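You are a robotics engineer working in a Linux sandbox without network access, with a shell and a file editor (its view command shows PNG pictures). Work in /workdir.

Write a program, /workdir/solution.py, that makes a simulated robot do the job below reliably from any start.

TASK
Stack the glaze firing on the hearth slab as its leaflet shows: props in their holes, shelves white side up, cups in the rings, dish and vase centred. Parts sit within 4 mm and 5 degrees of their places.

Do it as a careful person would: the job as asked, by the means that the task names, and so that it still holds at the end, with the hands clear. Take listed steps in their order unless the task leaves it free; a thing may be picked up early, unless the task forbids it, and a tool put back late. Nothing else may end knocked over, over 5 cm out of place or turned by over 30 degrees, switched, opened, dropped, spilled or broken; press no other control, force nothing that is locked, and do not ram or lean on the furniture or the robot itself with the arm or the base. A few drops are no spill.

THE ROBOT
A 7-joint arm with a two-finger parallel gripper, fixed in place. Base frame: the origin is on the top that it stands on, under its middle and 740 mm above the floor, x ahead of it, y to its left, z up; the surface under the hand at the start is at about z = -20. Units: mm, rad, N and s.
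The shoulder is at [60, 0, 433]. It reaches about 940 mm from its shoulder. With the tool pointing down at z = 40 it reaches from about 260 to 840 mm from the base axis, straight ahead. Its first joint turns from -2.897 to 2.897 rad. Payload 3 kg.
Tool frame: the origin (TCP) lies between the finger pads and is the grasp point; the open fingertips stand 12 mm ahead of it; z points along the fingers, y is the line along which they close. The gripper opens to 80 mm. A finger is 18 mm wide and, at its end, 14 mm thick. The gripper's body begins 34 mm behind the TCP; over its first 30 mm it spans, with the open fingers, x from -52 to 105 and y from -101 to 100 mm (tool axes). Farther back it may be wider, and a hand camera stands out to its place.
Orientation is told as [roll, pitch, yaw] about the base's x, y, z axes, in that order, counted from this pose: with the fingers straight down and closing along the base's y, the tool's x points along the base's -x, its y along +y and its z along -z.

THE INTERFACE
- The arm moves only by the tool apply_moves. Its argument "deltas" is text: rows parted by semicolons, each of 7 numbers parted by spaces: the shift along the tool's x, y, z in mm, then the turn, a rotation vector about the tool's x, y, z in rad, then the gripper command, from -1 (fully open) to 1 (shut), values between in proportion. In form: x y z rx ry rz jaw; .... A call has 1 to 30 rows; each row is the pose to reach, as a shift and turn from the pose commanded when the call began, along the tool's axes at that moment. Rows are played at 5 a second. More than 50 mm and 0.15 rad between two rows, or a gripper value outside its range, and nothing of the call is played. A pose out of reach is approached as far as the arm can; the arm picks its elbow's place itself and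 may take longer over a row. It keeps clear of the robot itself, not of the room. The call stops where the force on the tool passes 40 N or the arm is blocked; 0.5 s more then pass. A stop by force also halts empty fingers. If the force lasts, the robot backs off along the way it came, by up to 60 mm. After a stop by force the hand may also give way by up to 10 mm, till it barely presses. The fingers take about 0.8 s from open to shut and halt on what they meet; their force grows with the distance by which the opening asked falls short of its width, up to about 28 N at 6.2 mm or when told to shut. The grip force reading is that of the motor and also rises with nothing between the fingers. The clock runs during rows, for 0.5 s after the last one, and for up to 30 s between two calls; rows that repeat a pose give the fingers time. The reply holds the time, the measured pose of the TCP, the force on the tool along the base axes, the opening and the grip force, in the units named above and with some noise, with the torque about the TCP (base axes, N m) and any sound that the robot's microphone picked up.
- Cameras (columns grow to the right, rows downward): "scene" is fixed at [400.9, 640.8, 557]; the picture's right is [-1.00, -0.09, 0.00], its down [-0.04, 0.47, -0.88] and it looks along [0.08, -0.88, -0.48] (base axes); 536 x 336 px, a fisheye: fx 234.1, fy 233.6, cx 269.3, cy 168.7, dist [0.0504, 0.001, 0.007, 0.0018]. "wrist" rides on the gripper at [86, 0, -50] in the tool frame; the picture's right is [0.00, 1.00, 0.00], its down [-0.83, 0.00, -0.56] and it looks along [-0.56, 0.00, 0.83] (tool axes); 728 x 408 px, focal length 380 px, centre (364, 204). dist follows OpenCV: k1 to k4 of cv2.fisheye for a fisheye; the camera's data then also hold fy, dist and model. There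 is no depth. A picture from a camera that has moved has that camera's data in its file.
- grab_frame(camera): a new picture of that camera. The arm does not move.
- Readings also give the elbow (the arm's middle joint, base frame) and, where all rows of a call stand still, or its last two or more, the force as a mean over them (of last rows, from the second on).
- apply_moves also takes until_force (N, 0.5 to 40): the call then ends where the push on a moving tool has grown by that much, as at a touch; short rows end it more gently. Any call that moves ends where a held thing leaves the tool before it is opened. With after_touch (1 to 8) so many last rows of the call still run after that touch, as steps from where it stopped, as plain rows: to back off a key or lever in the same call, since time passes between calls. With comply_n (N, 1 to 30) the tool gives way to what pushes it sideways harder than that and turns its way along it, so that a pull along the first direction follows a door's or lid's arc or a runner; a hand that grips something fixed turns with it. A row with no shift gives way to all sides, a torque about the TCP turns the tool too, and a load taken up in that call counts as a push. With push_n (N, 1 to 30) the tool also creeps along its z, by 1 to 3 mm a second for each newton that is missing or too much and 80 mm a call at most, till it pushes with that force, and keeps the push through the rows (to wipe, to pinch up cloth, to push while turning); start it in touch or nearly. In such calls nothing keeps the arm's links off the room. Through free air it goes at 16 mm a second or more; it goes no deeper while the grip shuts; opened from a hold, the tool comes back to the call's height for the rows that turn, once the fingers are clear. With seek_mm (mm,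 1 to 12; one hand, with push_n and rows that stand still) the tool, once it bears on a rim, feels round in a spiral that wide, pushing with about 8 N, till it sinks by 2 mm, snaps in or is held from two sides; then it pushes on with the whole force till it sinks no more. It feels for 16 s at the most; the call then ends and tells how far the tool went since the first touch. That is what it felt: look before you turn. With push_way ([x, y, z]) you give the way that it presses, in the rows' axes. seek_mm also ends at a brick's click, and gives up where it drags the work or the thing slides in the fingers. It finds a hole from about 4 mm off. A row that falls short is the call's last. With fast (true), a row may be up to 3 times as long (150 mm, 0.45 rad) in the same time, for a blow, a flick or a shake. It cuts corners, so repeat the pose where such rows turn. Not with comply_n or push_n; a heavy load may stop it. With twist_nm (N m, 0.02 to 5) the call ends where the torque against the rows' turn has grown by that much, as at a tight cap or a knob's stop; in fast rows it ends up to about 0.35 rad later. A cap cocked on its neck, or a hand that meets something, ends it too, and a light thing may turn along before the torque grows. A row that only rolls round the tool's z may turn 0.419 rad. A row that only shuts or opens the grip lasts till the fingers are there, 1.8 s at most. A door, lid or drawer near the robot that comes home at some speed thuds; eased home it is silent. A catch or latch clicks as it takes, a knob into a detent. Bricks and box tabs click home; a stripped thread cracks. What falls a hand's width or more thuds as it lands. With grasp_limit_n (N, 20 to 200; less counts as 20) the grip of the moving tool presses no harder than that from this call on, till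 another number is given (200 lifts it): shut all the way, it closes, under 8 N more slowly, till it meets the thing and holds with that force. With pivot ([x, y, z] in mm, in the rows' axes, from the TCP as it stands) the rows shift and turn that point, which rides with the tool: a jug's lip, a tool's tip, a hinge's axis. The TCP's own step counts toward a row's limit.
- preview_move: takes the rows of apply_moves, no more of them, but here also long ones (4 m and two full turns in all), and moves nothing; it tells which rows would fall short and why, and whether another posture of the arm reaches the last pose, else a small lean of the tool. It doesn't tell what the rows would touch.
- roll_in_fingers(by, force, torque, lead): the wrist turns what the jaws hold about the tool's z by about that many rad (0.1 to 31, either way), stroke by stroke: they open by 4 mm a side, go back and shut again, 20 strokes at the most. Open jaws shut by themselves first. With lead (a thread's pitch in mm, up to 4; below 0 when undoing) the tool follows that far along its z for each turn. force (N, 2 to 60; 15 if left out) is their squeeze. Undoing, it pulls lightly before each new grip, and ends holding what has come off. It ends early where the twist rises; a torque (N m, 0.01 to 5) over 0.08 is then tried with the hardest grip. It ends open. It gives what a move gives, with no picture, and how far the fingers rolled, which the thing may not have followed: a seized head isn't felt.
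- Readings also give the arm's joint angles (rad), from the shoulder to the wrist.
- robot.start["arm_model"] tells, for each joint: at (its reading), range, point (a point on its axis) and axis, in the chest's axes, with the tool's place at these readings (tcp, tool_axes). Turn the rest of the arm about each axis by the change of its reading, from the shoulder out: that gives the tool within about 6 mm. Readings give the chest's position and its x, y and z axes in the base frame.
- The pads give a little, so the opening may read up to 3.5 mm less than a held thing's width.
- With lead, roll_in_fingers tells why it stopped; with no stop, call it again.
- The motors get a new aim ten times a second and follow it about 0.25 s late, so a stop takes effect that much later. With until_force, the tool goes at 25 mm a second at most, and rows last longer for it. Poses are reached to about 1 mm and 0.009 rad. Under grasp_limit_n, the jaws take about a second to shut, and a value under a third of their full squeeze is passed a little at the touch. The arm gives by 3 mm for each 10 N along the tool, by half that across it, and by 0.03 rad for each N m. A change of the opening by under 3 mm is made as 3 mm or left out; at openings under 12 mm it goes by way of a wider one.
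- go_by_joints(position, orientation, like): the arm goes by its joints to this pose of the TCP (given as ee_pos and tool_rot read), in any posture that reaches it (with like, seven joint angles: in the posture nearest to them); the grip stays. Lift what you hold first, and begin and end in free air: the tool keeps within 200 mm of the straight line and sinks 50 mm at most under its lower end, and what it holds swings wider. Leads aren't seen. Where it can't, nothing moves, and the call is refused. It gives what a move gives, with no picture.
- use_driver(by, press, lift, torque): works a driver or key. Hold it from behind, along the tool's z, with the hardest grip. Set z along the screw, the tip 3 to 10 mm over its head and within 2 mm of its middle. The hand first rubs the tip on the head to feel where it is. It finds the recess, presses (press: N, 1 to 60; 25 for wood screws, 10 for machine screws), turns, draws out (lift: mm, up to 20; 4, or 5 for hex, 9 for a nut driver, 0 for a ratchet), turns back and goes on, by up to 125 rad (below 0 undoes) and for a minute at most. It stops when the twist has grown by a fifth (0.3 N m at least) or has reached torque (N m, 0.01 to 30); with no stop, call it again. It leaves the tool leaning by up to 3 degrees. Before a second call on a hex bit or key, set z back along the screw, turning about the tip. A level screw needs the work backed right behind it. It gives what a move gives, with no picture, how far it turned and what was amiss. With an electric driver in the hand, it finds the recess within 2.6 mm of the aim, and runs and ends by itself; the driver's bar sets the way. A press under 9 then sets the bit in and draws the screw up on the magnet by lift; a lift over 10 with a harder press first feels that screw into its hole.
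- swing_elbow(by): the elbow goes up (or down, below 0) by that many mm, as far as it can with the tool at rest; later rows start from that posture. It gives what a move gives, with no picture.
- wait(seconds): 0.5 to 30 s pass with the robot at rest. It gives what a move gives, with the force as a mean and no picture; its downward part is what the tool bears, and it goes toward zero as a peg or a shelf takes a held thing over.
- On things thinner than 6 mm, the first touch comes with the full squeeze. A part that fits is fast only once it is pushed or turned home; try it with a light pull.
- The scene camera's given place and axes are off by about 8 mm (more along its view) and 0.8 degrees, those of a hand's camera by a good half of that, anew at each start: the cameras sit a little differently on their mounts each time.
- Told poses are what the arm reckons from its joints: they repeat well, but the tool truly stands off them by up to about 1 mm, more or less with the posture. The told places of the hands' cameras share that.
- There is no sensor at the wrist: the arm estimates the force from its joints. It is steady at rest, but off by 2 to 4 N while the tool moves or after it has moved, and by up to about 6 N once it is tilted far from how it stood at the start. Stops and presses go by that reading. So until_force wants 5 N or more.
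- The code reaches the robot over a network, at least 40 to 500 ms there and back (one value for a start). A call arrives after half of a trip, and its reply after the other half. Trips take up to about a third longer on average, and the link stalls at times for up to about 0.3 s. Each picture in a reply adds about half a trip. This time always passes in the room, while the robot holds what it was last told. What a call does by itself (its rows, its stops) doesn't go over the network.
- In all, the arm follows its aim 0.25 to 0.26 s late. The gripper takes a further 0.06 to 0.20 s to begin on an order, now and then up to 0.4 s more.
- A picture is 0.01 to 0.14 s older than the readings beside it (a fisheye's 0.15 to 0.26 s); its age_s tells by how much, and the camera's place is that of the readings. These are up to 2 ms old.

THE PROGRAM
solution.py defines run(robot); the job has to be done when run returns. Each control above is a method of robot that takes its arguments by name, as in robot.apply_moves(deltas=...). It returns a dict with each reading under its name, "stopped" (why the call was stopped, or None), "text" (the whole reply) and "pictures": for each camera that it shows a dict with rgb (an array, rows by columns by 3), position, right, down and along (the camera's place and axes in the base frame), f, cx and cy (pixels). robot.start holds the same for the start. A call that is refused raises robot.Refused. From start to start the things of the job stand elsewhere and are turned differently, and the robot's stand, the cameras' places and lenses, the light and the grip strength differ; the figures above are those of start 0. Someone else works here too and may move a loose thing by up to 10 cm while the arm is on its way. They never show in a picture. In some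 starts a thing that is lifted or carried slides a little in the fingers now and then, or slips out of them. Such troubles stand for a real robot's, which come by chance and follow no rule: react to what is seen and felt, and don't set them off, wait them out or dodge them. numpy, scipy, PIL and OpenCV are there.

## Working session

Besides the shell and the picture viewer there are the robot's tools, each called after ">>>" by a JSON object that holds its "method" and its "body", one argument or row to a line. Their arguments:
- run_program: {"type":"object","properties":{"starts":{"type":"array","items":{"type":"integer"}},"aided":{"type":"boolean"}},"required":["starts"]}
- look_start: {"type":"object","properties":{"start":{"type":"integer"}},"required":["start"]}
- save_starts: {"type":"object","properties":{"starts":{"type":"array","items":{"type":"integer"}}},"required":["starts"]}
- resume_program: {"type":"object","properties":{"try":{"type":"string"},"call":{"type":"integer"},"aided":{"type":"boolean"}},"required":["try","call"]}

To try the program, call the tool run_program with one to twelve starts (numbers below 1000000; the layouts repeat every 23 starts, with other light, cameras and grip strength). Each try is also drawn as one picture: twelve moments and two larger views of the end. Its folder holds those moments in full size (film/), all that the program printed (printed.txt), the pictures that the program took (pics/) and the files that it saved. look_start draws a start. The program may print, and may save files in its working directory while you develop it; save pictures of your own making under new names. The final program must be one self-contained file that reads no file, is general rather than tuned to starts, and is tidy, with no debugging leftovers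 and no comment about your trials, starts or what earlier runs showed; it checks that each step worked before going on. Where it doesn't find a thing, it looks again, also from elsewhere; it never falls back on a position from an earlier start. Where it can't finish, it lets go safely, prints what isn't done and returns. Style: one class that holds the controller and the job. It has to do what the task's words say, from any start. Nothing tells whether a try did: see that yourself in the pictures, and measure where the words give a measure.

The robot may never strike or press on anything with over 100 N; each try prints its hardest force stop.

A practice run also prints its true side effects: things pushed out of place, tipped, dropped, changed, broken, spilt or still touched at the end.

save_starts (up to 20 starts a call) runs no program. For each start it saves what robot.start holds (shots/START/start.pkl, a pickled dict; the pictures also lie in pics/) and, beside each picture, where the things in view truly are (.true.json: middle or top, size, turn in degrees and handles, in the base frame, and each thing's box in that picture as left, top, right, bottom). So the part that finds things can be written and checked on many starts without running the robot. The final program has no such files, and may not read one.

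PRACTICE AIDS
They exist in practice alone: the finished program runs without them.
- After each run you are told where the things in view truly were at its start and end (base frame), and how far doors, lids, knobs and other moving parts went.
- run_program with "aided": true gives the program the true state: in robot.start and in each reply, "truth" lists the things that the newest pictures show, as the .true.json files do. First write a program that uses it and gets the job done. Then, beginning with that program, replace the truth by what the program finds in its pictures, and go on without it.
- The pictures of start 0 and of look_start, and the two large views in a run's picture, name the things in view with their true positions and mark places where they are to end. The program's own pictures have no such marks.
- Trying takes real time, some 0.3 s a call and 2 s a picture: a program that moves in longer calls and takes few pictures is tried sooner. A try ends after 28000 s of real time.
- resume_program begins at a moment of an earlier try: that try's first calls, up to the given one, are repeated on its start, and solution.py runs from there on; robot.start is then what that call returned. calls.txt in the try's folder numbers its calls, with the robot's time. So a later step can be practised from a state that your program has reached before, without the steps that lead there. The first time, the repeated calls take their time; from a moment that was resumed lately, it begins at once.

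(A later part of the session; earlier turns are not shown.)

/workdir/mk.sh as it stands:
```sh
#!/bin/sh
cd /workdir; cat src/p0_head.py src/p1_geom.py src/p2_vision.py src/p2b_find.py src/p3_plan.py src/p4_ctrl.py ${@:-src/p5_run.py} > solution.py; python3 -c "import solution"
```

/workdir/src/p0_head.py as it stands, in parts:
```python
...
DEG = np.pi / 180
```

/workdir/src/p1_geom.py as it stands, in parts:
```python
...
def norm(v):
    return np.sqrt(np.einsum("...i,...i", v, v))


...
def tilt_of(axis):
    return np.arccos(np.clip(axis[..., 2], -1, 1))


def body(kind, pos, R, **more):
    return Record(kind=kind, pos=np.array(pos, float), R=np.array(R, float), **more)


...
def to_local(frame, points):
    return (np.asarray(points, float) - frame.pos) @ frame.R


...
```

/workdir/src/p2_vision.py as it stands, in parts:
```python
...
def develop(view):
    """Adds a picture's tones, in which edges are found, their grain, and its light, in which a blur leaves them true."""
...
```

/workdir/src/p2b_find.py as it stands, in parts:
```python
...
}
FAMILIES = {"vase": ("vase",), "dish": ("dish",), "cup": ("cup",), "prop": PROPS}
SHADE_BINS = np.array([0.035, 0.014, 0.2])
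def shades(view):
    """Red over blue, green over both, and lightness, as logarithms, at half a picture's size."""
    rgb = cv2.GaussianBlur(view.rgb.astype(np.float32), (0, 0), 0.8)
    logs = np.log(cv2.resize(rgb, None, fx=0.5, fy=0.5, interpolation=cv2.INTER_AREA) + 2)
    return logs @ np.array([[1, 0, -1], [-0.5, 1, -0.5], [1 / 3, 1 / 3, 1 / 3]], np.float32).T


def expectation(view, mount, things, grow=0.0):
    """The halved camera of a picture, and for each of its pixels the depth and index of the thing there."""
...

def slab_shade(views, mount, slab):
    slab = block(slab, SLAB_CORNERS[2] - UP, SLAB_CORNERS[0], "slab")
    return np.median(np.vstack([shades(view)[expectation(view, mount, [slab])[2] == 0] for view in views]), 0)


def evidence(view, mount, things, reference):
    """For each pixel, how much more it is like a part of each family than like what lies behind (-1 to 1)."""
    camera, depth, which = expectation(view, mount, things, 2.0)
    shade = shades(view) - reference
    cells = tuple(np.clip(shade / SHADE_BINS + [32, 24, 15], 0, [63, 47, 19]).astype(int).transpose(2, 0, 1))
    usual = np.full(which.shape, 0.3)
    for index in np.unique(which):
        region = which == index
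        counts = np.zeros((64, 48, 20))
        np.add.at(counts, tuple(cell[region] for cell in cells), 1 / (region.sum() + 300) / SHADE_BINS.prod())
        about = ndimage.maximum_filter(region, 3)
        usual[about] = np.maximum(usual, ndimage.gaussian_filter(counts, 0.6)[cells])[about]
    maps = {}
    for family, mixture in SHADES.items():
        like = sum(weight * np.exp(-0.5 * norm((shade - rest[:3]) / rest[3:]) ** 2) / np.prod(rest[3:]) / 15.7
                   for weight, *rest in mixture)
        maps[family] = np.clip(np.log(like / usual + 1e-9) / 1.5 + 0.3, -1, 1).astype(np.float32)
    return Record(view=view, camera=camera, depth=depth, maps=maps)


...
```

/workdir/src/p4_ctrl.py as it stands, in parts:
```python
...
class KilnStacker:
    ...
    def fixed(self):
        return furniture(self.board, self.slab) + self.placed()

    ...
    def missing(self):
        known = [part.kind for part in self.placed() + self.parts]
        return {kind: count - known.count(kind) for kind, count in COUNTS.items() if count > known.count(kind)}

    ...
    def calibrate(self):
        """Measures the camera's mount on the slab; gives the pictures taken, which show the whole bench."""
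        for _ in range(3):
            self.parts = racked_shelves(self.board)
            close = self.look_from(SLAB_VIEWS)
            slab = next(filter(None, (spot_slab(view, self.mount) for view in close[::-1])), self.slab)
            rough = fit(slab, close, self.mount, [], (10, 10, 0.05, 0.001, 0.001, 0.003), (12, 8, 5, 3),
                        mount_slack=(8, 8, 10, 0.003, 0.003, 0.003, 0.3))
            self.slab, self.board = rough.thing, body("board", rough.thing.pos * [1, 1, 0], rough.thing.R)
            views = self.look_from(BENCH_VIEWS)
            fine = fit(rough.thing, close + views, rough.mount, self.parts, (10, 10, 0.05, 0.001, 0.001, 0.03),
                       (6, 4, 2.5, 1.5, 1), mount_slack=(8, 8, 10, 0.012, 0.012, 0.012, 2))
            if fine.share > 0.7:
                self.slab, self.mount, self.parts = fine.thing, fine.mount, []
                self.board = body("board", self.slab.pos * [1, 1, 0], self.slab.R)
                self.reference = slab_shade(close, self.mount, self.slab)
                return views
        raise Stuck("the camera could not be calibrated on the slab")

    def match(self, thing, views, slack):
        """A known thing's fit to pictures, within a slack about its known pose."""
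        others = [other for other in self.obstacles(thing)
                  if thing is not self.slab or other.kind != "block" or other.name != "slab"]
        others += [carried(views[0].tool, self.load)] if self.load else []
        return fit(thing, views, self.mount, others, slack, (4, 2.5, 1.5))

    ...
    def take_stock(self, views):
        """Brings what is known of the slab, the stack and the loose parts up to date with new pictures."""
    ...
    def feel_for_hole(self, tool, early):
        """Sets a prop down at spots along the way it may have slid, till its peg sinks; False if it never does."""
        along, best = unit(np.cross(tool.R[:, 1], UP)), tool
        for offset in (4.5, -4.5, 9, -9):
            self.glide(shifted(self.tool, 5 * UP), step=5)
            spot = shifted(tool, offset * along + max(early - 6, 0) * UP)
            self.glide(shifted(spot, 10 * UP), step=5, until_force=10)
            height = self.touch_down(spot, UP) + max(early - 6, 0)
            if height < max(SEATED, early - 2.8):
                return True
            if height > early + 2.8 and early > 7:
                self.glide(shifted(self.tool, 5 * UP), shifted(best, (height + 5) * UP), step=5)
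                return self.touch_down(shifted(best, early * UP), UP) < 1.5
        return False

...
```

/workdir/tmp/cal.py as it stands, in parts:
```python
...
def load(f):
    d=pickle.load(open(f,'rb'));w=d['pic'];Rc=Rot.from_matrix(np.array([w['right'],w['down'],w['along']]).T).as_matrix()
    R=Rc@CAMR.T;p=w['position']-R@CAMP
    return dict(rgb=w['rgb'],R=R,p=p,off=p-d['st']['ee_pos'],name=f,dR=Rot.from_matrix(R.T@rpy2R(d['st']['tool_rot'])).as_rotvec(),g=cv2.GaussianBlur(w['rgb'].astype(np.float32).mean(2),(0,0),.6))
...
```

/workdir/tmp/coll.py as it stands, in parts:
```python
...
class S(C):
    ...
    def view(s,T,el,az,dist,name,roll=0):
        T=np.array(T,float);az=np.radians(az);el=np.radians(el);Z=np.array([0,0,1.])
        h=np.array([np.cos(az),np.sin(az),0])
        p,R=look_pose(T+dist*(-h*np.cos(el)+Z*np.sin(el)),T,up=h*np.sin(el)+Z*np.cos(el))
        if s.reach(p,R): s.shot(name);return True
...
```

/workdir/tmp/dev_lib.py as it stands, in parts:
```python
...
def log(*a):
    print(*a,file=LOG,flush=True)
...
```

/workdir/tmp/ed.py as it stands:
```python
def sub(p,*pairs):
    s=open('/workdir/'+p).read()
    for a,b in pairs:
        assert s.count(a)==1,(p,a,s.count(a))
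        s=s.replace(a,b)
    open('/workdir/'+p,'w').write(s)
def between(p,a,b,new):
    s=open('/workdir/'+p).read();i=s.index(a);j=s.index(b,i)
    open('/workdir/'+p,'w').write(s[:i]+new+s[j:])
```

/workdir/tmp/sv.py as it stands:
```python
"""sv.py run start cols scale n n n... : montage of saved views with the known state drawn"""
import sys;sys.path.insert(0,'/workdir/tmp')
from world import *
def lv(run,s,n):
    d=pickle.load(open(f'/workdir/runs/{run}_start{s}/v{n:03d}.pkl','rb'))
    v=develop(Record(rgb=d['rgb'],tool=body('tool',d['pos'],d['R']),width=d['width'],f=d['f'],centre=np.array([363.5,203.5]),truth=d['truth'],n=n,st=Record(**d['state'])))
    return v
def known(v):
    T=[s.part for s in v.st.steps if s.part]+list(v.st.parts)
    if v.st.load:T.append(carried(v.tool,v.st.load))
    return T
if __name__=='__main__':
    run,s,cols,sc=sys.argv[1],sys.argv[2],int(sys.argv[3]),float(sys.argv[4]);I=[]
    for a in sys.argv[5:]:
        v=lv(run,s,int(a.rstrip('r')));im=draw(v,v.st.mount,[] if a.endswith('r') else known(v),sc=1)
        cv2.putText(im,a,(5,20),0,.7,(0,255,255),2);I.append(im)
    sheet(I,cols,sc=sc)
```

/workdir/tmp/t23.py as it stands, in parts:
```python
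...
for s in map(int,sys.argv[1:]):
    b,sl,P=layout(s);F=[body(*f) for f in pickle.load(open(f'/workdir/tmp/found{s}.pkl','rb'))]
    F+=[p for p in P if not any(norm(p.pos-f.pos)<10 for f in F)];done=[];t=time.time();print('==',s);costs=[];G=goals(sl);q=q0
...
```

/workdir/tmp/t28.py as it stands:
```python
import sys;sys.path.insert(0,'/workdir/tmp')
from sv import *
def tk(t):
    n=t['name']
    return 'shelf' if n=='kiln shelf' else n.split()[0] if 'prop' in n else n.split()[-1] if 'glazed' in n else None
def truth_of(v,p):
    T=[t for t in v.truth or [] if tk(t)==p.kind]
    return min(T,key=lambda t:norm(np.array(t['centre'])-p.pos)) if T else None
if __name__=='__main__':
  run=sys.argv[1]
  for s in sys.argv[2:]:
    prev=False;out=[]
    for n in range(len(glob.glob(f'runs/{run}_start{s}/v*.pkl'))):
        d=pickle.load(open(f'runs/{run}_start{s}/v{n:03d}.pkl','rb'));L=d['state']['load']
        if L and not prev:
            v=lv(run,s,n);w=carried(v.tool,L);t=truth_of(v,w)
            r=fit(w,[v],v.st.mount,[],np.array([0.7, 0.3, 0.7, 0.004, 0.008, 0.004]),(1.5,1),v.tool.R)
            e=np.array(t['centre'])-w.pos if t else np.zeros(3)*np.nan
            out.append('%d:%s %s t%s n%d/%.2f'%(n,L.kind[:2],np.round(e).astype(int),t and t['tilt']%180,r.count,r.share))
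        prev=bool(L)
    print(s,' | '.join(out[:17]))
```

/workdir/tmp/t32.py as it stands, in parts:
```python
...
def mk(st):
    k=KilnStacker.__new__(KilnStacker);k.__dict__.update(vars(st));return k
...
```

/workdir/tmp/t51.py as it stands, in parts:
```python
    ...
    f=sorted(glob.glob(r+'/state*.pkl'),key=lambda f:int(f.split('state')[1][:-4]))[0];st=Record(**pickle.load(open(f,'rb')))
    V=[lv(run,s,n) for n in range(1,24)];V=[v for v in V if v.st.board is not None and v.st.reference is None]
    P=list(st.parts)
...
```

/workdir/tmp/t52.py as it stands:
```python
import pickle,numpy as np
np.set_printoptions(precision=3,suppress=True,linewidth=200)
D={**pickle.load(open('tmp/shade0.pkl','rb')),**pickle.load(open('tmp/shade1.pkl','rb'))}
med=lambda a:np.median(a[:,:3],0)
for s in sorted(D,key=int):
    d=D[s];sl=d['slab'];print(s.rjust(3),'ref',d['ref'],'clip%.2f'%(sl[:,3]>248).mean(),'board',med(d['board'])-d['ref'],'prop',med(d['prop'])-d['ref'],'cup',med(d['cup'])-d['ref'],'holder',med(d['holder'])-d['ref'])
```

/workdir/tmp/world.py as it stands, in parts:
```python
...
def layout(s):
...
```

```bash
cd /workdir; export OMP_NUM_THREADS=1; sed -i "s/for n in range(1,24)\];/for n in range(1,24) if os.path.exists(f'{r}\/v{n:03d}.pkl')];/" tmp/t51.py; (python3 tmp/t51.py 0 & python3 tmp/t51.py 1; wait); python3 tmp/t52.py
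```

```text
  1 ref [0.145 0.055 5.3  ] clip0.00 board [ 0.258  0.031 -0.284] prop [-0.164 -0.044 -0.506] cup [-0.401 -0.031 -0.546] holder [ 0.56   0.006 -0.663]
  3 ref [0.251 0.078 5.215] clip0.00 board [ 0.269  0.032 -0.286] prop [-0.192 -0.051 -0.461] cup [-0.405 -0.034 -0.654] holder [ 0.56  -0.002 -0.652]
  7 ref [0.156 0.037 5.212] clip0.00 board [ 0.249  0.026 -0.239] prop [-0.182 -0.05  -0.508] cup [-0.336 -0.03  -0.776] holder [ 0.551 -0.004 -0.654]
  9 ref [0.239 0.063 5.141] clip0.00 board [ 0.276  0.033 -0.313] prop [-0.185 -0.055 -0.554] cup [-0.321 -0.03  -0.743] holder [ 0.568 -0.009 -0.755]
 13 ref [0.192 0.041 5.371] clip0.06 board [ 0.276  0.03  -0.358] prop [-0.207 -0.052 -0.375] cup [-0.345 -0.035 -0.748] holder [ 0.588  0.003 -0.735]
 25 ref [0.188 0.056 5.02 ] clip0.00 board [ 0.27  0.03 -0.25] prop [-0.229 -0.056 -0.364] cup [-0.351 -0.031 -0.804] holder [ 0.566 -0.011 -0.7  ]
 26 ref [0.211 0.047 5.033] clip0.00 board [ 0.273  0.031 -0.312] prop [-0.197 -0.054 -0.498] cup [-0.396 -0.037 -0.721] holder [ 0.567 -0.011 -0.71 ]
 27 ref [0.272 0.06  5.093] clip0.00 board [ 0.284  0.034 -0.258] prop [-0.2   -0.052 -0.381] cup [-0.371 -0.038 -0.638] holder [ 0.572 -0.004 -0.586]
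 28 ref [0.284 0.077 5.021] clip0.00 board [ 0.287  0.036 -0.293] prop [-0.203 -0.055 -0.373] cup [-0.371 -0.037 -0.695] holder [ 0.6    0.004 -0.645]
 29 ref [0.292 0.051 5.275] clip0.03 board [ 0.254  0.03  -0.234] prop [-0.185 -0.048 -0.393] cup [-0.316 -0.029 -0.729] holder [ 0.557  0.008 -0.653]
 31 ref [0.184 0.064 5.209] clip0.00 board [ 0.276  0.032 -0.282] prop [-0.208 -0.052 -0.435] cup [-0.365 -0.032 -0.76 ] holder [ 0.576 -0.003 -0.664]
 33 ref [0.212 0.052 5.299] clip0.00 board [ 0.262  0.028 -0.31 ] prop [-0.206 -0.051 -0.375] cup [-0.344 -0.033 -0.822] holder [ 0.556 -0.006 -0.686]
 34 ref [0.237 0.074 5.221] clip0.00 board [ 0.281  0.034 -0.306] prop [-0.173 -0.05  -0.535] cup [-0.361 -0.032 -0.727] holder [ 0.582 -0.001 -0.669]
 35 ref [0.1   0.064 5.372] clip0.07 board [ 0.242  0.025 -0.219] prop [-0.202 -0.05  -0.269] cup [-0.286 -0.031 -0.56 ] holder [ 0.535 -0.001 -0.624]
 37 ref [0.295 0.059 5.082] clip0.00 board [ 0.283  0.034 -0.227] prop [-0.209 -0.055 -0.311] cup [-0.402 -0.039 -0.586] holder [ 0.59   0.004 -0.56 ]
 38 ref [0.191 0.055 5.22 ] clip0.00 board [ 0.252  0.027 -0.23 ] prop [-0.185 -0.048 -0.421] cup [-0.392 -0.032 -0.458] holder [ 0.533 -0.001 -0.602]
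 39 ref [0.174 0.066 5.114] clip0.00 board [ 0.275  0.032 -0.298] prop [-0.22  -0.053 -0.425] cup [-0.407 -0.033 -0.78 ] holder [ 0.567 -0.006 -0.653]
 40 ref [0.286 0.057 5.154] clip0.00 board [ 0.277  0.033 -0.285] prop [-0.209 -0.053 -0.398] cup [-0.383 -0.034 -0.709] holder [ 0.581 -0.002 -0.667]
 41 ref [0.283 0.065 5.109] clip0.00 board [ 0.285  0.036 -0.268] prop [-0.197 -0.054 -0.417] cup [-0.406 -0.04  -0.762] holder [ 0.573 -0.007 -0.639]
 42 ref [0.271 0.064 5.111] clip0.00 board [ 0.281  0.033 -0.269] prop [-0.209 -0.054 -0.46 ] cup [-0.434 -0.038 -0.591] holder [ 0.59  -0.004 -0.668]
 43 ref [0.195 0.052 5.212] clip0.00 board [ 0.27   0.03  -0.268] prop [-0.187 -0.051 -0.466] cup [-0.337 -0.032 -0.589] holder [ 0.585  0.001 -0.639]
 44 ref [0.231 0.065 5.233] clip0.00 board [ 0.258  0.029 -0.304] prop [-0.204 -0.052 -0.39 ] cup [-0.367 -0.034 -0.737] holder [ 0.547 -0.006 -0.701]
 45 ref [0.231 0.066 5.091] clip0.00 board [ 0.278  0.034 -0.26 ] prop [-0.219 -0.057 -0.289] cup [-0.317 -0.028 -0.743] holder [ 0.582  0.001 -0.652]
 46 ref [0.171 0.053 5.193] clip0.00 board [ 0.273  0.031 -0.289] prop [-0.211 -0.053 -0.398] cup [-0.384 -0.041 -0.642] holder [ 0.572 -0.005 -0.648]
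 47 ref [0.21  0.058 4.981] clip0.00 board [ 0.278  0.032 -0.25 ] prop [-0.19  -0.052 -0.454] cup [-0.435 -0.039 -0.573] holder [ 0.569 -0.009 -0.613]
 48 ref [0.266 0.072 5.436] clip0.93 board [ 0.344 -0.004 -0.252] prop [-0.131 -0.093 -0.331] cup [-0.261 -0.072 -0.757] holder [ 0.62  -0.05  -0.628]
 50 ref [0.033 0.074 5.186] clip0.00 board [ 0.263  0.028 -0.292] prop [-0.211 -0.051 -0.463] cup [-0.359 -0.03  -0.707] holder [ 0.537 -0.014 -0.684]
 53 ref [0.191 0.079 5.201] clip0.00 board [ 0.262  0.031 -0.278] prop [-0.199 -0.049 -0.523] cup [-0.346 -0.029 -0.819] holder [ 0.552 -0.008 -0.702]
 54 ref [0.25  0.064 5.131] clip0.00 board [ 0.277  0.033 -0.267] prop [-0.196 -0.052 -0.472] cup [-0.371 -0.034 -0.714] holder [ 0.565 -0.008 -0.663]
 55 ref [0.272 0.077 5.431] clip0.67 board [ 0.277  0.03  -0.287] prop [-0.175 -0.057 -0.549] cup [-0.295 -0.031 -0.745] holder [ 0.553 -0.014 -0.737]
 57 ref [0.224 0.068 5.218] clip0.00 board [ 0.276  0.032 -0.295] prop [-0.146 -0.05  -0.513] cup [-0.332 -0.034 -0.689] holder [ 0.571  0.    -0.657]
 58 ref [0.276 0.061 5.147] clip0.00 board [ 0.27   0.031 -0.298] prop [-0.214 -0.054 -0.321] cup [-0.295 -0.038 -0.661] holder [ 0.571 -0.003 -0.706]
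 59 ref [0.21  0.054 5.31 ] clip0.02 board [ 0.258  0.028 -0.246] prop [-0.196 -0.051 -0.273] cup [-0.325 -0.031 -0.69 ] holder [ 0.542  0.002 -0.595]
 61 ref [0.28  0.062 5.188] clip0.00 board [ 0.271  0.031 -0.259] prop [-0.18  -0.051 -0.462] cup [-0.402 -0.038 -0.543] holder [ 0.543 -0.011 -0.644]
```

```bash
cd /workdir; export OMP_NUM_THREADS=1; cat > tmp/e4.py <<'E'
import sys;sys.path.insert(0,'/workdir/tmp')
from ed import *
between('src/p2b_find.py','def slab_shade','def evidence','''def slab_shade(views, mount, blocks):
    """The slab's shade in this light, as told by the lightest surface that is not overexposed."""
    names = np.array([thing.name for thing in blocks] + [""] * 7)
    shown = np.array([names[expectation(view, mount, blocks)[2]] for view in views])
    clipped = np.array([view.rgb[::2, ::2].max(2) > 250 for view in views])
    name = next((name for name in SURFACES if clipped[shown == name].mean() < 0.15), "holder")
    return np.median(np.array([shades(view) for view in views])[shown == name], 0) - SURFACES[name]


''')
sub('src/p2b_find.py',('''FAMILIES = {''','''SURFACES = {"slab": (0, 0, 0), "board": (0.27, 0.031, -0.275), "holder": (0.567, -0.004, -0.66)}
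FAMILIES = {'''))
sub('src/p4_ctrl.py',('slab_shade(close, self.mount, self.slab)','slab_shade(close + views, self.mount, self.fixed())'))
E
python3 tmp/e4.py; ./mk.sh; cat > tmp/t53.py <<'E'
# the first stock-taking on recorded surveys, with changed exposure
import sys;sys.path.insert(0,'/workdir/tmp')
from t32 import *
import glob,os
from t28 import tk
def kw(n):
    return n
seen=[];gains=[float(g) for g in sys.argv[2].split(',')]
for r in sorted(glob.glob('runs/01[6789]_start*'))[::-1]:
    run,s=r[5:8],r.split('start')[1]
    if s in seen: continue
    seen.append(s)
    if len(seen)%2!=int(sys.argv[1]) or len(sys.argv)>3 and s not in sys.argv[3:]: continue
    f=sorted(glob.glob(r+'/state*.pkl'),key=lambda f:int(f.split('state')[1][:-4]))[0]
    V0=[lv(run,s,n) for n in range(1,24) if os.path.exists(f'{r}/v{n:03d}.pkl')];V0=[v for v in V0 if v.st.board is not None and v.st.reference is None]
    T={}
    for v in V0:
        for t in v.truth:
            if tk(t): T[tuple(np.round(np.array(t['centre'])/4))]=t
    o=[]
    for g in gains:
        V=[develop(Record(**{**vars(v),'rgb':np.clip(v.rgb*g,0,255).astype(np.uint8)})) for v in V0]
        k=mk(Record(**pickle.load(open(f,'rb'))));old=k.reference;k.parts=[];t=time.time()
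        k.reference=slab_shade(V,k.mount,k.fixed());k.take_stock(V[4:])
        E=[min([norm(p.pos-x['centre']) for x in T.values() if tk(x)==p.kind]+[99]) for p in k.parts]
        o.append('g%.2f d%s miss%s unsure%d err%.1f'%(g,k.reference-old-[0,0,np.log(g)],k.missing() or '',sum(not p.sure for p in k.parts),max(E)))
    print(s,' | '.join(o),flush=True)
E
(timeout 570 python3 tmp/t53.py 0 1 > tmp/o1.txt & timeout 570 python3 tmp/t53.py 1 1 > tmp/o2.txt; wait); cat tmp/o1.txt tmp/o2.txt
```

```text
59 g1.00 d[-0.   -0.    0.01] miss unsure0 err2.1
57 g1.00 d[-0.   -0.   -0.01] miss unsure0 err1.2
54 g1.00 d[-0.   -0.    0.02] miss unsure0 err1.2
50 g1.00 d[-0.   -0.    0.01] miss unsure0 err2.0
47 g1.00 d[ 0.   -0.    0.02] miss unsure0 err1.5
33 g1.00 d[-0.    0.   -0.03] miss unsure0 err1.2
45 g1.00 d[-0.   -0.    0.01] miss unsure0 err1.2
42 g1.00 d[-0.    0.    0.01] miss unsure0 err2.3
40 g1.00 d[-0.    0.    0.01] miss unsure0 err1.1
29 g1.00 d[-0.   -0.    0.01] miss unsure0 err1.5
61 g1.00 d[-0.   -0.    0.03] miss unsure0 err1.1
58 g1.00 d[ 0.    0.   -0.03] miss unsure1 err2.5
55 g1.00 d[ 0.   -0.   -0.03] miss unsure0 err0.9
53 g1.00 d[ 0.   -0.   -0.01] miss unsure0 err2.1
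48 g1.00 d[ 0.05 -0.05  0.03] miss unsure0 err1.1
44 g1.00 d[-0.   -0.   -0.01] miss unsure1 err1.2
46 g1.00 d[-0.  0.  0.] miss unsure0 err0.9
43 g1.00 d[ 0.  0. -0.] miss unsure0 err2.2
41 g1.00 d[-0.    0.    0.01] miss unsure0 err1.2
39 g1.00 d[-0. -0.  0.] miss unsure0 err1.5
```

```bash
cd /workdir; export OMP_NUM_THREADS=1; (nohup python3 tmp/t53.py 0 0.55,1.35 59 50 47 33 42 > tmp/o1.txt 2>&1 &); (nohup python3 tmp/t53.py 1 0.55,1.35 61 55 48 44 41 > tmp/o2.txt 2>&1 &); nproc; awk '/STATE 392/,/STATE 516/' runs/019_start61/log.txt | grep -v "wait\|pic v" | cut -c1-190 | head -120
```

```text
1
STATE 392 cpu 98
    . choose_move move short[343.1 658.8  -5.4][-0.71  0.7  -0.09] -> short[492.8 209.  119.5][0. 0. 1.] cost 3.2 lean 70 2.1s
> take move short[343.1 658.8  -5.4][-0.71  0.7  -0.09] -> short[492.8 209.  119.5][0. 0. 1.] cost 3.2 lean 70
      #393 t594.5 moves1 [592.6 216.2 275.2] w39.9 F [-0.2  1.3  2.6]   
      #394 t596.3 joints [361.1 640.9  65.7] w39.9 F [1.  0.7 2.7]  dq0.04 
 > sighted_shift short[343.1 658.8  -5.4][-0.71  0.7  -0.09]
    . match short [-0.6  0.1  0. ] n65 s0.96 [ 0.5 -0.1 -0.4]t95
 < sighted_shift [-0.62  0.09  0.02]
      #397 t601.0 moves13 [347.6 653.7  -0.4] w39.9 F [1.6 1.4 2.3]   
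 > sighted_shift short[343.1 658.8  -5.4][-0.71  0.7  -0.09]
    . match short [-0.5 -0.3  0. ] n6 s1.00 [ 0.6 -0.5 -0.4]t95
 < sighted_shift [0. 0. 0.]
      #400 t603.4 moves1 [347.6 653.8  -0.6] w25.5 F [1.5 1.5 2.1]   
      #401 t604.6 moves3 [346.1 657.1   9.4] w25.5 F [ 1.2  1.1 -0.7]   
      #402 t606.0 moves4 [337.4 671.4  49.3] w25.5 F [ 0.7  2.3 -0.2]   
> put move short[343.1 658.8  -5.4][-0.71  0.7  -0.09] -> short[492.8 209.  119.5][0. 0. 1.] cost 3.2 lean 70 True
 > lower stand tool[494.3 205.6 127.4][-0.4   0.85 -0.34] q[ 0.09  0.74 -0.01  2.06  1.13  1.36  0.33] open37 True
      #403 t607.1 joints [387.4 648.6  96.5] w25.5 F [ 1.1  2.1 -0.7]  dq0.01 
      #404 t610.4 joints [539.1 240.8 256.8] w25.5 F [ 0.3  3.3 -0.7]  dq0.03 
      #405 t611.5 joints [493.9 205.7 171.7] w25.5 F [1.6 3.  0.8]  dq0.00 
    . fit_held short[493.2 209.2 164. ][-0. -0.  1.] 0.0s
   load short[-5.7  0.   6.5][ 0.94 -0.   -0.34] change [0. 0.] err [ 1.2 -0.8  2. ]t179
  > stack_shift v85 [492.76 208.96 119.5 ]
    . match shelf [ 1.5 -1.4 -0.1] n94 s0.99 [ 0.5 -1.2 -0.1]t0
  < stack_shift [ 1.46 -1.39 -0.  ]
      #408 t614.8 moves7 [496.1 203.7 137.1] w25.5 F [0.1 2.2 1.9]   
    . fit_held short[494.9 207.3 129.7][ 0. -0.  1.] 0.0s
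   load short[-5.7 -0.   6.5][ 0.94 -0.   -0.34] change [0. 0.] err [ 0.9 -0.7  2.7]t179
  > stack_shift v86 [492.76 208.96 119.5 ]
    . match shelf [ 1.7 -1.2 -0.1] n87 s0.98 [ 0.7 -1.  -0.1]t0
  < stack_shift [ 1.58 -1.21 -0.  ]
  > touch_down tool[496.1 204.  127.1][-0.4   0.85 -0.34] [0. 0. 1.]
      #411 t618.5 moves9 [496.4 204.  129.8] w25.5 F [-0.1  1.6  2.3] stopped in row 9: the force on the tool changed by as much as was asked; the commanded pose now lies on the row's line, 
  < touch_down 2.71587659190412
  > feel_for_hole tool[496.1 204.  127.1][-0.4   0.85 -0.34] 2.71587659190412
      #412 t619.5 moves2 [496.  204.  134.5] w25.5 F [ 0.3  1.7 -0.8]   
      #413 t620.5 moves2 [498.  199.3 136.7] w25.5 F [ 0.3  3.  -1.1]   
   > touch_down tool[498.1 199.9 127.1][-0.4   0.85 -0.34] [0. 0. 1.]
      #414 t622.3 moves8 [498.7 200.4 133.6] w25.5 F [1.2 1.5 1.3] stopped in row 6: the force on the tool changed by as much as was asked; the commanded pose now lies on the row's line, as 
   < touch_down 6.515876591904103
      #415 t623.3 moves2 [498.  200.5 138.1] w25.5 F [ 1.4  1.8 -0.2]   
      #416 t624.2 moves2 [494.8 208.4 137.8] w25.5 F [2.  1.1 1.2]   
   > touch_down tool[494.2 208.1 127.1][-0.4   0.85 -0.34] [0. 0. 1.]
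      #417 t625.8 moves9 [493.8 207.7 136. ] w25.5 F [2.1 1.5 2.5] stopped in row 5: the force on the tool changed by as much as was asked; the commanded pose now lies on the row's line, as 
   < touch_down 8.915876591904109
      #418 t626.8 moves2 [494.  207.9 140.9] w25.5 F [1.5 2.2 0.1]   
      #419 t628.0 moves3 [500.1 195.6 136.8] w25.5 F [1.1 3.2 0.5]   
   > touch_down tool[500.  195.9 127.1][-0.4   0.85 -0.34] [0. 0. 1.]
      #420 t629.4 moves8 [500.2 195.5 136. ] w25.5 F [1.2 2.5 1.9] stopped in row 4: the force on the tool changed by as much as was asked; the commanded pose now lies on the row's line, as 
   < touch_down 8.915876591904109
      #421 t630.4 moves2 [499.6 196.4 140.6] w25.5 F [1.4 2.2 0.1]   
      #422 t631.8 moves4 [492.4 211.9 137.1] w25.5 F [2.3 1.1 1. ]   
   > touch_down tool[492.3 212.1 127.1][-0.4   0.85 -0.34] [0. 0. 1.]
      #423 t633.4 moves9 [492.5 211.5 135.9] w25.5 F [2.3 1.6 2.5] stopped in row 5: the force on the tool changed by as much as was asked; the commanded pose now lies on the row's line, as 
   < touch_down 8.815876591904114
  < feel_for_hole False
      #424 t634.8 moves4 [491.8 212.  172.3] w25.5 F [ 0.8  2.9 -0.3]   
 < lower touch
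 > lower stand tool[494.5 205.2 127.1][-0.4   0.85 -0.34] q[ 0.11  0.74 -0.02  2.05  1.13  1.36  0.33] open36 True
      #425 t635.7 joints [494.8 205.2 172.1] w25.5 F [-0.1  3.2 -0.2]  dq0.00 
    . fit_held short[493.7 208.6 164.2][-0. -0.  1.] 0.0s
   load short[-5.7 -0.   6.5][ 0.94 -0.   -0.34] change [0. 0.] err [ 0.7 -1.4  4.2]t179
  > stack_shift v87 [492.76 208.96 119.5 ]
    . match shelf [ 1.4 -1.3 -0.1] n95 s0.99 [ 0.5 -1.  -0.1]t0
  < stack_shift [ 1.49 -1.31 -0.  ]
      #428 t639.1 moves7 [495.8 203.8 137.6] w25.5 F [0.  2.4 1.5]   
    . fit_held short[494.8 207.6 129.3][-0. -0.  1.] 0.0s
   load short[-5.7  0.   6.5][ 0.94 -0.   -0.34] change [0. 0.] err [ 0.8 -0.4  4.3]t179
  > stack_shift v88 [492.76 208.96 119.5 ]
    . match shelf [ 1.6 -1.1 -0.1] n87 s0.98 [ 0.7 -0.9 -0.1]t0
  < stack_shift [ 1.61 -1.1  -0.  ]
  > touch_down tool[496.2 204.1 127.1][-0.4   0.85 -0.34] [0. 0. 1.]
      #431 t642.4 moves9 [497.  204.4 132.2] w25.5 F [-0.4  2.7  2.3] stopped in row 7: the force on the tool changed by as much as was asked; the commanded pose now lies on the row's line, 
  < touch_down 5.115876591904112
  > feel_for_hole tool[496.2 204.1 127.1][-0.4   0.85 -0.34] 5.115876591904112
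      #432 t643.4 moves2 [496.2 203.9 137.1] w25.5 F [0.6 2.9 0.2]   
      #433 t644.2 moves1 [498.2 199.7 136.8] w25.5 F [-0.2  3.2  0.5]   
   > touch_down tool[498.1 200.  127.1][-0.4   0.85 -0.34] [0. 0. 1.]
      #434 t645.6 moves8 [498.3 199.9 135.9] w25.5 F [-0.1  3.   1.7] stopped in row 4: the force on the tool changed by as much as was asked; the commanded pose now lies on the row's line, 
   < touch_down 8.815876591904129
      #435 t646.7 moves2 [498.1 200.1 141. ] w25.5 F [0.1 2.6 0. ]   
      #436 t647.7 moves2 [494.3 208.7 136.5] w25.5 F [0.7 2.  1. ]   
   > touch_down tool[494.2 208.2 127.1][-0.4   0.85 -0.34] [0. 0. 1.]
      #437 t649.2 moves8 [494.8 208.3 136.1] w25.5 F [1.  2.3 1.9] stopped in row 5: the force on the tool changed by as much as was asked; the commanded pose now lies on the row's line, as 
   < touch_down 9.015876591904117
      #438 t650.2 moves2 [494.5 208.4 140.4] w25.5 F [ 0.5  2.  -0.3]   
      #439 t651.4 moves3 [499.8 195.6 137.1] w25.5 F [0.8 2.9 1.6]   
   > touch_down tool[500.  196.  127.1][-0.4   0.85 -0.34] [0. 0. 1.]
      #440 t653.0 moves9 [500.2 195.9 136. ] w25.5 F [0.7 2.5 2.3] stopped in row 5: the force on the tool changed by as much as was asked; the commanded pose now lies on the row's line, as 
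   < touch_down 8.915876591904123
      #441 t654.0 moves2 [499.8 195.9 140.7] w25.5 F [ 1.2  2.3 -0.1]   
      #442 t655.4 moves4 [493.1 212.3 137. ] w25.5 F [1.2 1.  1.3]   
   > touch_down tool[492.3 212.2 127.1][-0.4   0.85 -0.34] [0. 0. 1.]
      #443 t657.0 moves9 [492.3 211.6 136.2] w25.5 F [1.2 1.1 1.9] stopped in row 5: the force on the tool changed by as much as was asked; the commanded pose now lies on the row's line, as 
   < touch_down 9.115876591904112
  < feel_for_hole False
      #444 t658.4 moves4 [491.6 212.7 171.2] w25.5 F [ 0.   2.2 -1.3]   
 < lower touch
 > lower stand tool[494.5 205.2 127.1][-0.4   0.85 -0.34] q[ 0.11  0.74 -0.02  2.05  1.13  1.36  0.33] open36 True
      #445 t659.3 joints [494.8 205.2 171.7] w25.5 F [-0.7  3.2  0.5]  dq0.02 
    . fit_held short[493.7 208.9 163.8][-0. -0.  1.] 0.0s
   load short[-5.7  0.   6.5][ 0.94 -0.   -0.34] change [0. 0.] err [ 0.7 -1.1  4.8]t179
  > stack_shift v89 [492.76 208.96 119.5 ]
    . match shelf [ 1.4 -1.2 -0.1] n95 s1.00 [ 0.5 -0.9 -0.1]t0
  < stack_shift [ 1.5  -1.24 -0.  ]
      #448 t662.6 moves7 [495.9 203.6 137.3] w25.5 F [1.1 2.4 1.8]   
    . fit_held short[494.8 207.1 129.5][-0. -0.  1.] 0.0s
   load short[-5.7  0.   6.5][ 0.94 -0.   -0.34] change [0. 0.] err [ 0.8 -0.9  4.5]t179
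  > stack_shift v90 [492.76 208.96 119.5 ]
    . match shelf [ 1.7 -1.3 -0.1] n87 s0.95 [ 0.7 -1.1 -0.1]t0
  < stack_shift [ 1.61 -1.27 -0.  ]
  > touch_down tool[496.2 203.9 127.1][-0.4   0.85 -0.34] [0. 0. 1.]
      #451 t665.9 moves9 [496.9 203.7 132. ] w25.5 F [0.6 1.8 2.6] stopped in row 7: the force on the tool changed by as much as was asked; the commanded pose now lies on the row's line, as 
  < touch_down 4.915876591904109
  > feel_for_hole tool[496.2 203.9 127.1][-0.4   0.85 -0.34] 4.915876591904109
      #452 t666.9 moves2 [496.2 203.9 136.8] w25.5 F [ 0.5  2.2 -0.1]   
      #453 t667.7 moves1 [498.  199.7 137.1] w25.5 F [0.5 3.  0.4]   
   > touch_down tool[498.1 199.9 127.1][-0.4   0.85 -0.34] [0. 0. 1.]
      #454 t669.2 moves9 [498.3 199.6 136. ] w25.5 F [0.6 2.4 2. ] stopped in row 4: the force on the tool changed by as much as was asked; the commanded pose now lies on the row's line, as 
   < touch_down 8.915876591904109
```

```bash
cd /workdir; python3 - <<'E'
import glob,re,numpy as np
np.set_printoptions(precision=1,suppress=True,linewidth=200)
G={}
for f in sorted(glob.glob('runs/01[89]_start*/log.txt')):
    L=open(f).read().split('\n');key=None
    for i,l in enumerate(L):
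        m=re.match(r'> put move (\w+).* lean (\d+) (\w+)',l)
        if m: key=(m.group(1),'top' if int(m.group(2))<35 else 'side',m.group(3));first=True
        m=re.match(r'  < touch_down (\S+)',l)
        if m and first: G.setdefault(key,[]).append(float(m.group(1)));first=False
for k,a in sorted(G.items()): print(k,len(a),np.percentile(a,[0,5,25,50,75,95,100]),np.sort(a)[-5:])
E
grep -n -B14 -A3 "met something" runs/019_start55/log.txt | grep -v "wait\|pic v" | cut -c1-200 | head -30; cat tmp/o1.txt tmp/o2.txt
```

```text
('cup', 'side', 'False') 23 [-1.7 -1.7 -1.5 -1.1 -0.4  1.3  1.8] [-0.1 -0.   0.1  1.5  1.8]
('cup', 'side', 'True') 5 [0.1 0.2 0.5 1.3 1.9 2.4 2.5] [0.1 0.5 1.3 1.9 2.5]
('cup', 'top', 'True') 65 [-1.2 -0.3 -0.1  0.   0.2  0.6  1.3] [0.6 0.6 0.8 0.9 1.3]
('dish', 'side', 'True') 2 [1.1 1.1 1.1 1.2 1.3 1.4 1.4] [1.1 1.4]
('dish', 'top', 'True') 20 [-0.2 -0.2  0.1  0.4  0.6  1.4  2.9] [0.7 0.7 0.8 1.4 2.9]
('shelf', 'side', 'True') 48 [-1.7 -1.5 -1.1 -0.6  0.1  1.   2.7] [0.6 0.7 1.3 1.3 2.7]
('short', 'side', 'True') 28 [-1.4 -0.9 -0.5  0.1  0.9  2.2  2.7] [1.  1.1 1.1 2.7 2.7]
('short', 'top', 'False') 1 [-0.1 -0.1 -0.1 -0.1 -0.1 -0.1 -0.1] [-0.1]
('short', 'top', 'True') 41 [-0.2 -0.2 -0.1  0.1  0.3  0.9  1.8] [0.8 0.8 0.9 1.  1.8]
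('tall', 'side', 'False') 6 [-0.4 -0.4 -0.3 -0.2  0.1  0.4  0.4] [-0.4 -0.3 -0.1  0.2  0.4]
('tall', 'side', 'True') 23 [-1.1 -0.6 -0.2  0.2  0.8  2.1  2.8] [1.1 1.2 1.4 2.1 2.8]
('tall', 'top', 'True') 47 [-0.2 -0.1  0.   0.2  0.3  0.8 11.2] [ 0.6  0.8  0.9  0.9 11.2]
('vase', 'side', 'True') 2 [-0.1 -0.   0.1  0.2  0.3  0.4  0.4] [-0.1  0.4]
('vase', 'top', 'True') 20 [-0.5 -0.3 -0.1  0.1  0.3  0.4  0.5] [0.3 0.4 0.4 0.4 0.5]
709-    . choose_move move dish[735.3 136.    7. ][0. 0. 1.] -> dish[537.2 325.4 112. ][0. 0. 1.] cost 0.8 lean 0 2.1s
710-> take move dish[735.3 136.    7. ][0. 0. 1.] -> dish[537.2 325.4 112. ][0. 0. 1.] cost 0.8 lean 0
711-      #316 t451.5 moves1 [520.  385.5 201. ] w69.9 F [ 0.2  0.8 -1.5]   
712-      #317 t452.4 joints [553.4 382.1 236.2] w69.9 F [-2.3  1.  -1. ]  dq0.01 
713-      #318 t454.7 joints [724.6 162.9  92.9] w69.9 F [-0.9  0.4 -1.9]  dq0.04 
714-      #319 t456.3 joints [735.5 136.4  81.7] w69.9 F [-0.4  2.6  0.1]  dq0.04 
715- > sighted_shift dish[735.3 136.    7. ][0. 0. 1.]
718-    . match dish [ 0. -0.  0.] n126 s0.82 [ 0.3 -0.   0. ]t0
719- < sighted_shift [ 0.   -0.03  0.02]
720-      #322 t460.6 moves13 [735.5 136.   34.6] w69.9 F [ 0.  -0.1  4.1] stopped in row 12: the force on the tool changed by as much as was asked; the commanded pose now lies on the row's line, as f
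721-      #323 t461.4 moves1 [735.5 136.   34.6] w69.9 F [0.  0.  4.1]   
722-      #324 t462.6 moves3 [734.1 135.5  81.4] w69.9 F [ 0.8 -0.3 -0.8]   
723: ! take Setback('the hand met something on its way to the dish')
724-> rise
725-      #325 t467.9 moves7 [734.9 135.9 201.4] w69.9 F [-0.6  0.3  0. ]   
726-> look_round [735.29 136.02   7.  ] 320
```

```bash
cd /workdir; n=$(grep -n "choose_move move shelf" runs/019_start33/log.txt | cut -d: -f1 | tr '\n' ' '); echo $n; grep -n "load shelf\|< lower\|> lower\|touch_down\|stack_shift \[\|! put\|choose_move move shelf" runs/019_start33/log.txt | awk -F: '$1>480' | cut -c1-190 | head -50
```

```text
557 644 971
490: > lower stand tool[641.2 286.8  48. ][-0.04  0.17 -0.98] q[ 0.27  0.95  0.18  1.72  0.07  0.46 -1.53] open55 True
503:  < stack_shift [0.09 0.45 0.  ]
513:  < stack_shift [0.03 0.42 0.  ]
514:  > touch_down tool[641.3 287.   48.2][-0.04  0.17 -0.99] [0. 0. 1.]
516:  < touch_down -0.10459996137499417
557:    . choose_move move shelf[312.7 361.8  71.4][0.7  0.7  0.17] -> shelf[608.7 254.3  92. ][0. 0. 1.] cost 6.3 lean 90 0.5s
578: > lower stand tool[626.1 189.2 115. ][-0.26  0.95 -0.16] q[ 0.01  1.05 -0.02  1.58  1.27  1.58 -1.08] open68 True
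585:   load shelf[15.8  0.1 67.9][0. 1. 0.] change [16.07  0.23] err [ 2.6 -1.8 -0.3]t9
590:  < stack_shift [ 0.37 -0.2  -0.  ]
592: < lower grip
593: > lower stand tool[633.7 191.9 118.8][-0.15  0.98 -0.15] q[-0.07  1.02  0.07  1.65  1.31  1.47 -1.12] open68 False
598:   load shelf[15.7  0.1 68.1][-0.  1.  0.] change [0.19 0.01] err [ 2.4 -1.7  0.5]t9
603:   load shelf[15.4  0.1 68. ][-0.  1.  0.] change [0.3 0. ] err [ 1.9 -1.7 -0.3]t9
604:  > touch_down tool[632.7 191.6 118.8][-0.14  0.98 -0.15] [0. 0. 1.]
606:  < touch_down -1.387147669597013
611: ! put Setback('the shelf would not go to its place')
644:    . choose_move move shelf[607.3 255.1  96.1][0. 0. 1.] -> shelf[608.7 254.3  92. ][0. 0. 1.] cost 7.4 lean 90 0.6s
663: > lower stand tool[632.7 197.8 114. ][-0.39  0.91 -0.16] q[-0.07  1.14  0.1   1.41  1.08  1.6  -1.  ] open68 True
668:   load shelf[ 0.8 -0.  63.4][-0.  1. -0.] change [0. 0.] err [ 0.8 -2.2  0.3]t9
673:  < stack_shift [ 0.31 -0.32 -0.  ]
678:   load shelf[ 0.3 -0.1 64.2][0.   1.   0.01] change [0.9  0.01] err [ 1.2 -1.5 -0.6]t9
683:  < stack_shift [ 0.53 -0.56 -0.  ]
684:  > touch_down tool[633.9 197.2 113.8][-0.39  0.91 -0.15] [0. 0. 1.]
686:  < touch_down -1.677763646383653
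742: > lower stand tool[566.2 203.1 128.4][-0.4   0.85 -0.34] q[ 0.07  0.86 -0.    1.8   1.09  1.42  0.45] open37 True
752:  < stack_shift [ 0.94 -0.59 -0.  ]
760:  < stack_shift [ 0.88 -0.44 -0.  ]
761:  > touch_down tool[566.8 203.2 128.6][-0.4   0.85 -0.35] [0. 0. 1.]
763:  < touch_down -0.3285910884513612
797: > lower stand tool[670.5 237.7 126. ][ 0.48 -0.13 -0.87] q[ 1.02  0.9  -0.56  2.    0.36  0.02  0.61] open37 True
807:  < stack_shift [0.09 0.63 0.  ]
815:  < stack_shift [0.39 0.45 0.  ]
816:  > touch_down tool[670.6 238.3 124.5][ 0.48 -0.13 -0.86] [0. 0. 1.]
818:  < touch_down 1.0059512156038863
852: > lower stand tool[592.1 316.1 133. ][ 0.  0. -1.] q[ 0.52  0.68  0.02  1.92 -0.02  0.54 -2.85] open37 True
864:  < stack_shift [ 0.71 -0.43  0.  ]
874:  < stack_shift [ 0.23 -0.05  0.  ]
875:  > touch_down tool[592.7 316.2 132.1][ 0. -0. -1.] [0. 0. 1.]
877:  < touch_down 0.1952964297299502
913: > lower stand tool[608.7 254.3 117. ][ 0.  0. -1.] q[ 0.44  0.69 -0.01  1.97  0.01  0.49 -2.45] open67 True
926:  < stack_shift [0.22 0.1  0.  ]
935:  < stack_shift [0.29 0.15 0.  ]
936:  > touch_down tool[609.6 254.3 116.8][-0. -0. -1.] [0. 0. 1.]
938:  < touch_down 0.13665718658032233
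971:    . choose_move move shelf[372.9 421.9  71.6][0.7  0.7  0.17] -> shelf[608.7 254.3 147. ][0. 0. 1.] cost 2.0 lean 90 0.3s
992: > lower stand tool[556.3 284.6 147. ][ 0.87 -0.5   0.  ] q[ 0.86  0.85  0.02  2.01 -1.74  1.54 -1.85] open18 True
999:   load shelf[ 4.1 -0.2 60.6][-0.  1.  0.] change [4.58 0.06] err [-0.2  0.5 -0.1]t0
1005:  < stack_shift [-0.53  0.64 -0.  ]
1010:   load shelf[ 4.6 -0.3 61.4][-0.  1.  0.] change [0.92 0.01] err [ 0.8  1.2 -0.8]t0
1015:  < stack_shift [-0.43  0.79 -0.  ]
```

```bash
cd /workdir; export OMP_NUM_THREADS=1; python3 - <<'E'
import sys;sys.path.insert(0,'/workdir/tmp')
from ed import *
sub('src/p4_ctrl.py',('''            if height > early + 2.8 and early > 7:
''','''            if height > early + 2.8:
'''))
E
sleep 420; cat tmp/o1.txt tmp/o2.txt; uptime; free -m
```

```text
59 g0.55 d[-0.   -0.    0.02] miss unsure0 err2.1 | g1.35 d[-0.02  0.01  0.05] miss unsure0 err2.1
50 g0.55 d[-0.   -0.    0.02] miss unsure0 err2.0 | g1.35 d[-0.02 -0.   -0.05] miss unsure0 err2.0
47 g0.55 d[-0.   -0.    0.02] miss unsure0 err1.5 | g1.35 d[0.   0.   0.01] miss unsure0 err1.5
61 g0.55 d[-0.   -0.    0.04] miss unsure0 err1.1 | g1.35 d[-0.02 -0.01  0.01] miss unsure0 err1.1
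55 g0.55 d[ 0.  0. -0.] miss unsure0 err0.9 | g1.35 d[-0.02 -0.01 -0.08] miss unsure0 err1.1
48 g0.55 d[-0.02  0.    0.01] miss{'tall': 3, 'short': 3, 'cup': 3, 'vase': 1} unsure0 err1.1 | g1.35 d[ 0.03 -0.04  0.02] miss{'vase': 1} unsure0 err1.2
44 g0.55 d[-0.   -0.   -0.01] miss unsure1 err1.2 | g1.35 d[-0.02 -0.   -0.05] miss unsure1 err1.2
 03:09:19 up 41 min,  0 users,  load average: 2.18, 2.06, 1.63
               total        used        free      shared  buff/cache   available
Mem:            3984        1304        2521          13         379        2679
Swap:              0           0           0
```

```bash
cd /workdir; export OMP_NUM_THREADS=1; pkill -f t53.py; cat > tmp/t54.py <<'E'
# where do parts lie, relative to the board and to the robot, in the 23 layouts
from world import *
rows=[]
for s in range(23):
    b,sl,P=layout(s);F=[body(*f) for f in pickle.load(open(f'/workdir/tmp/found{s}.pkl','rb'))]
    F+=[p for p in P if not any(norm(p.pos-f.pos)<10 for f in F)]
    rows.append((s,b,sl,F))
    print(s,b.pos[:2].round(),' '.join('%s%s%s'%(p.kind[0],tuple(int(x) for x in to_local(b,p.pos)[:2]),'' if abs(p.R[2,2])>.98 else '/%d'%(tilt_of(p.R[:,2])/DEG)) for p in F if p.kind!='shelf').replace(', ',','),'max r%.0f'%max(norm(p.pos[:2]) for p in F))
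pickle.dump([(s,vars(b),vars(sl),[vars(p) for p in F]) for s,b,sl,F in rows],open('tmp/layouts.pkl','wb'))
E
python3 tmp/t54.py
```

```text
0 [537. 255.] t(104,-130) t(396,-121) t(5,-203)/88 s(291,-12) s(44,-142) s(312,-203)/88 c(-162,-41) c(-222,123) c(-127,150) d(-204,-137) v(-336,8) max r806
1 [537. 325.] t(133,-113) t(449,-71)/89 t(59,-125) s(0,-124) s(323,-203)/88 s(424,-144)/94 c(-314,-5) c(-395,-40) c(-440,54)/89 d(-281,-112) v(-227,117) max r849
2 [608. 255.] t(126,-88) t(244,2)/133 t(171,-198)/90 s(133,10) s(292,-9) s(369,-204)/88 c(-237,-124) c(-237,-51) c(-137,-61) d(-193,125) v(-336,17) max r881
3 [537. 325.] t(138,-55) t(271,-11) t(57,-144) s(390,-28) s(435,-160)/89 s(171,-185)/93 c(-155,-94) c(-237,69) c(-32,152) d(-265,-60) v(-340,94) max r821
4 [537. 325.] t(297,-8) t(132,36) t(126,-195)/89 s(134,-21) s(92,-126) s(-36,-149) c(-233,-22) c(-255,-126) c(-208,87) d(-398,-6) v(-174,-105) max r841
5 [467. 396.] t(137,63) t(65,-150) t(293,-208)/88 s(366,-8) s(120,-118)/89 s(-15,-196)/88 c(-166,2) c(-143,137) c(-352,-153) d(-329,94) v(-293,10) max r863
6 [396. 467.] t(263,-11) t(450,-16)/88 t(87,-134) s(190,-54) s(131,-44) s(-98,-199)/88 c(-296,143) c(-334,1) c(-230,-135) d(-236,23) v(-331,-67) max r811
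7 [573. 290.] t(93,-157) t(246,-209)/89 t(25,-127) s(-98,-145) s(439,-136)/89 s(285,-3)/40 c(-274,0) c(-264,-143) c(-40,-151) d(-171,128) v(-389,7) max r885
8 [467. 396.] t(144,-210)/89 t(139,22) t(86,-147) s(259,-9) s(437,-93)/89 s(37,-149) c(-376,-60) c(-168,-119) c(-291,36) d(-91,-174)/28 v(-368,31) max r826
9 [537. 325.] t(269,-54) t(209,-6) t(142,-105) s(390,-141) s(271,-10) s(-54,-150) c(-210,-111) c(-306,138) c(62,-148) d(-273,-5) v(-377,-149) max r925
10 [608. 255.] t(124,-150) t(126,-49)/115 t(349,-218)/89 s(18,-141) s(413,-131)/68 s(276,-204)/88 c(-317,-100) c(-269,15) c(-277,85) d(-203,120) v(-382,31) max r909
11 [537. 396.] t(141,-27) t(-12,-141) t(-132,63) s(131,-88) s(114,-133) s(350,-124) c(-442,-35)/88 c(-142,-55) c(-162,-140) d(-311,41) v(-329,137) max r882
12 [537. 255.] t(346,-217)/88 t(54,-206)/88 t(193,24)/90 s(122,-142) s(30,134) s(440,-45)/88 c(-259,-115) c(-393,-112) c(-440,38)/87 d(-361,124) v(-201,120) max r897
13 [537. 325.] t(128,9) t(102,-138)/90 t(436,-94)/91 s(129,-47)/90 s(380,-206)/88 s(66,-199)/88 c(-266,-47) c(-252,122) c(-49,-152) d(-412,19)/34 v(-171,-154) max r849
14 [537. 255.] t(130,-50) t(-7,157) t(220,-198)/90 s(54,-142) s(97,-204)/89 s(174,-186)/88 c(-304,-45) c(-180,-128) c(-202,82) d(-35,-157) v(-355,41) max r788
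15 [537. 255.] t(-2,-141) t(143,-60) t(436,-82)/92 s(129,-125) s(128,65) s(423,-148)/94 c(-357,-1) c(-251,114) c(-195,-205)/87 d(-272,-90) v(-168,-33) max r862
16 [608. 325.] t(131,101) t(206,-5) t(251,-209)/88 s(272,-14) s(148,-57) s(139,-6) c(-344,71) c(-291,-3) c(-152,-141) d(-161,41) v(-245,119) max r876
17 [537. 325.] t(208,-10) t(83,132) t(84,-205)/89 s(-153,-86) s(437,-102)/89 s(71,-156) c(-324,-119) c(-371,-37) c(-208,44) d(-5,-157) v(-308,136) max r871
18 [537. 255.] t(-70,-155) t(121,138) t(453,-72)/89 s(381,-15) s(135,-109) s(323,-197)/87 c(-395,67) c(-394,-19) c(-382,-134) d(-301,14) v(-177,-155) max r907
19 [537. 325.] t(383,-12) t(144,-146) s(137,12) s(413,-164)/110 s(93,-134) c(-272,-21) c(-373,-4) c(-202,-209)/86 d(-332,118) v(-364,-152) t(36,157) max r920
20 [467. 396.] t(40,-134) t(230,-12) t(129,123) s(129,-80) s(114,-145)/89 s(236,-186)/89 c(-72,-205)/87 c(-224,-57) c(-397,-28) d(-340,126) v(-222,141) max r824
21 [537. 325.] t(143,-111) t(-2,-157) t(165,26)/90 s(394,-40) s(165,-201)/89 s(299,-200)/89 c(-287,-30) c(-309,85) c(-234,45) d(-99,-170)/35 v(-346,-154) max r912
22 [573. 290.] t(94,147) t(453,-35)/89 t(312,2)/45 s(143,-20) s(164,-185)/93 s(433,-150)/88 c(-284,-11) c(-200,-141) c(-7,-132) d(-170,-52) v(-393,94) max r852
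```

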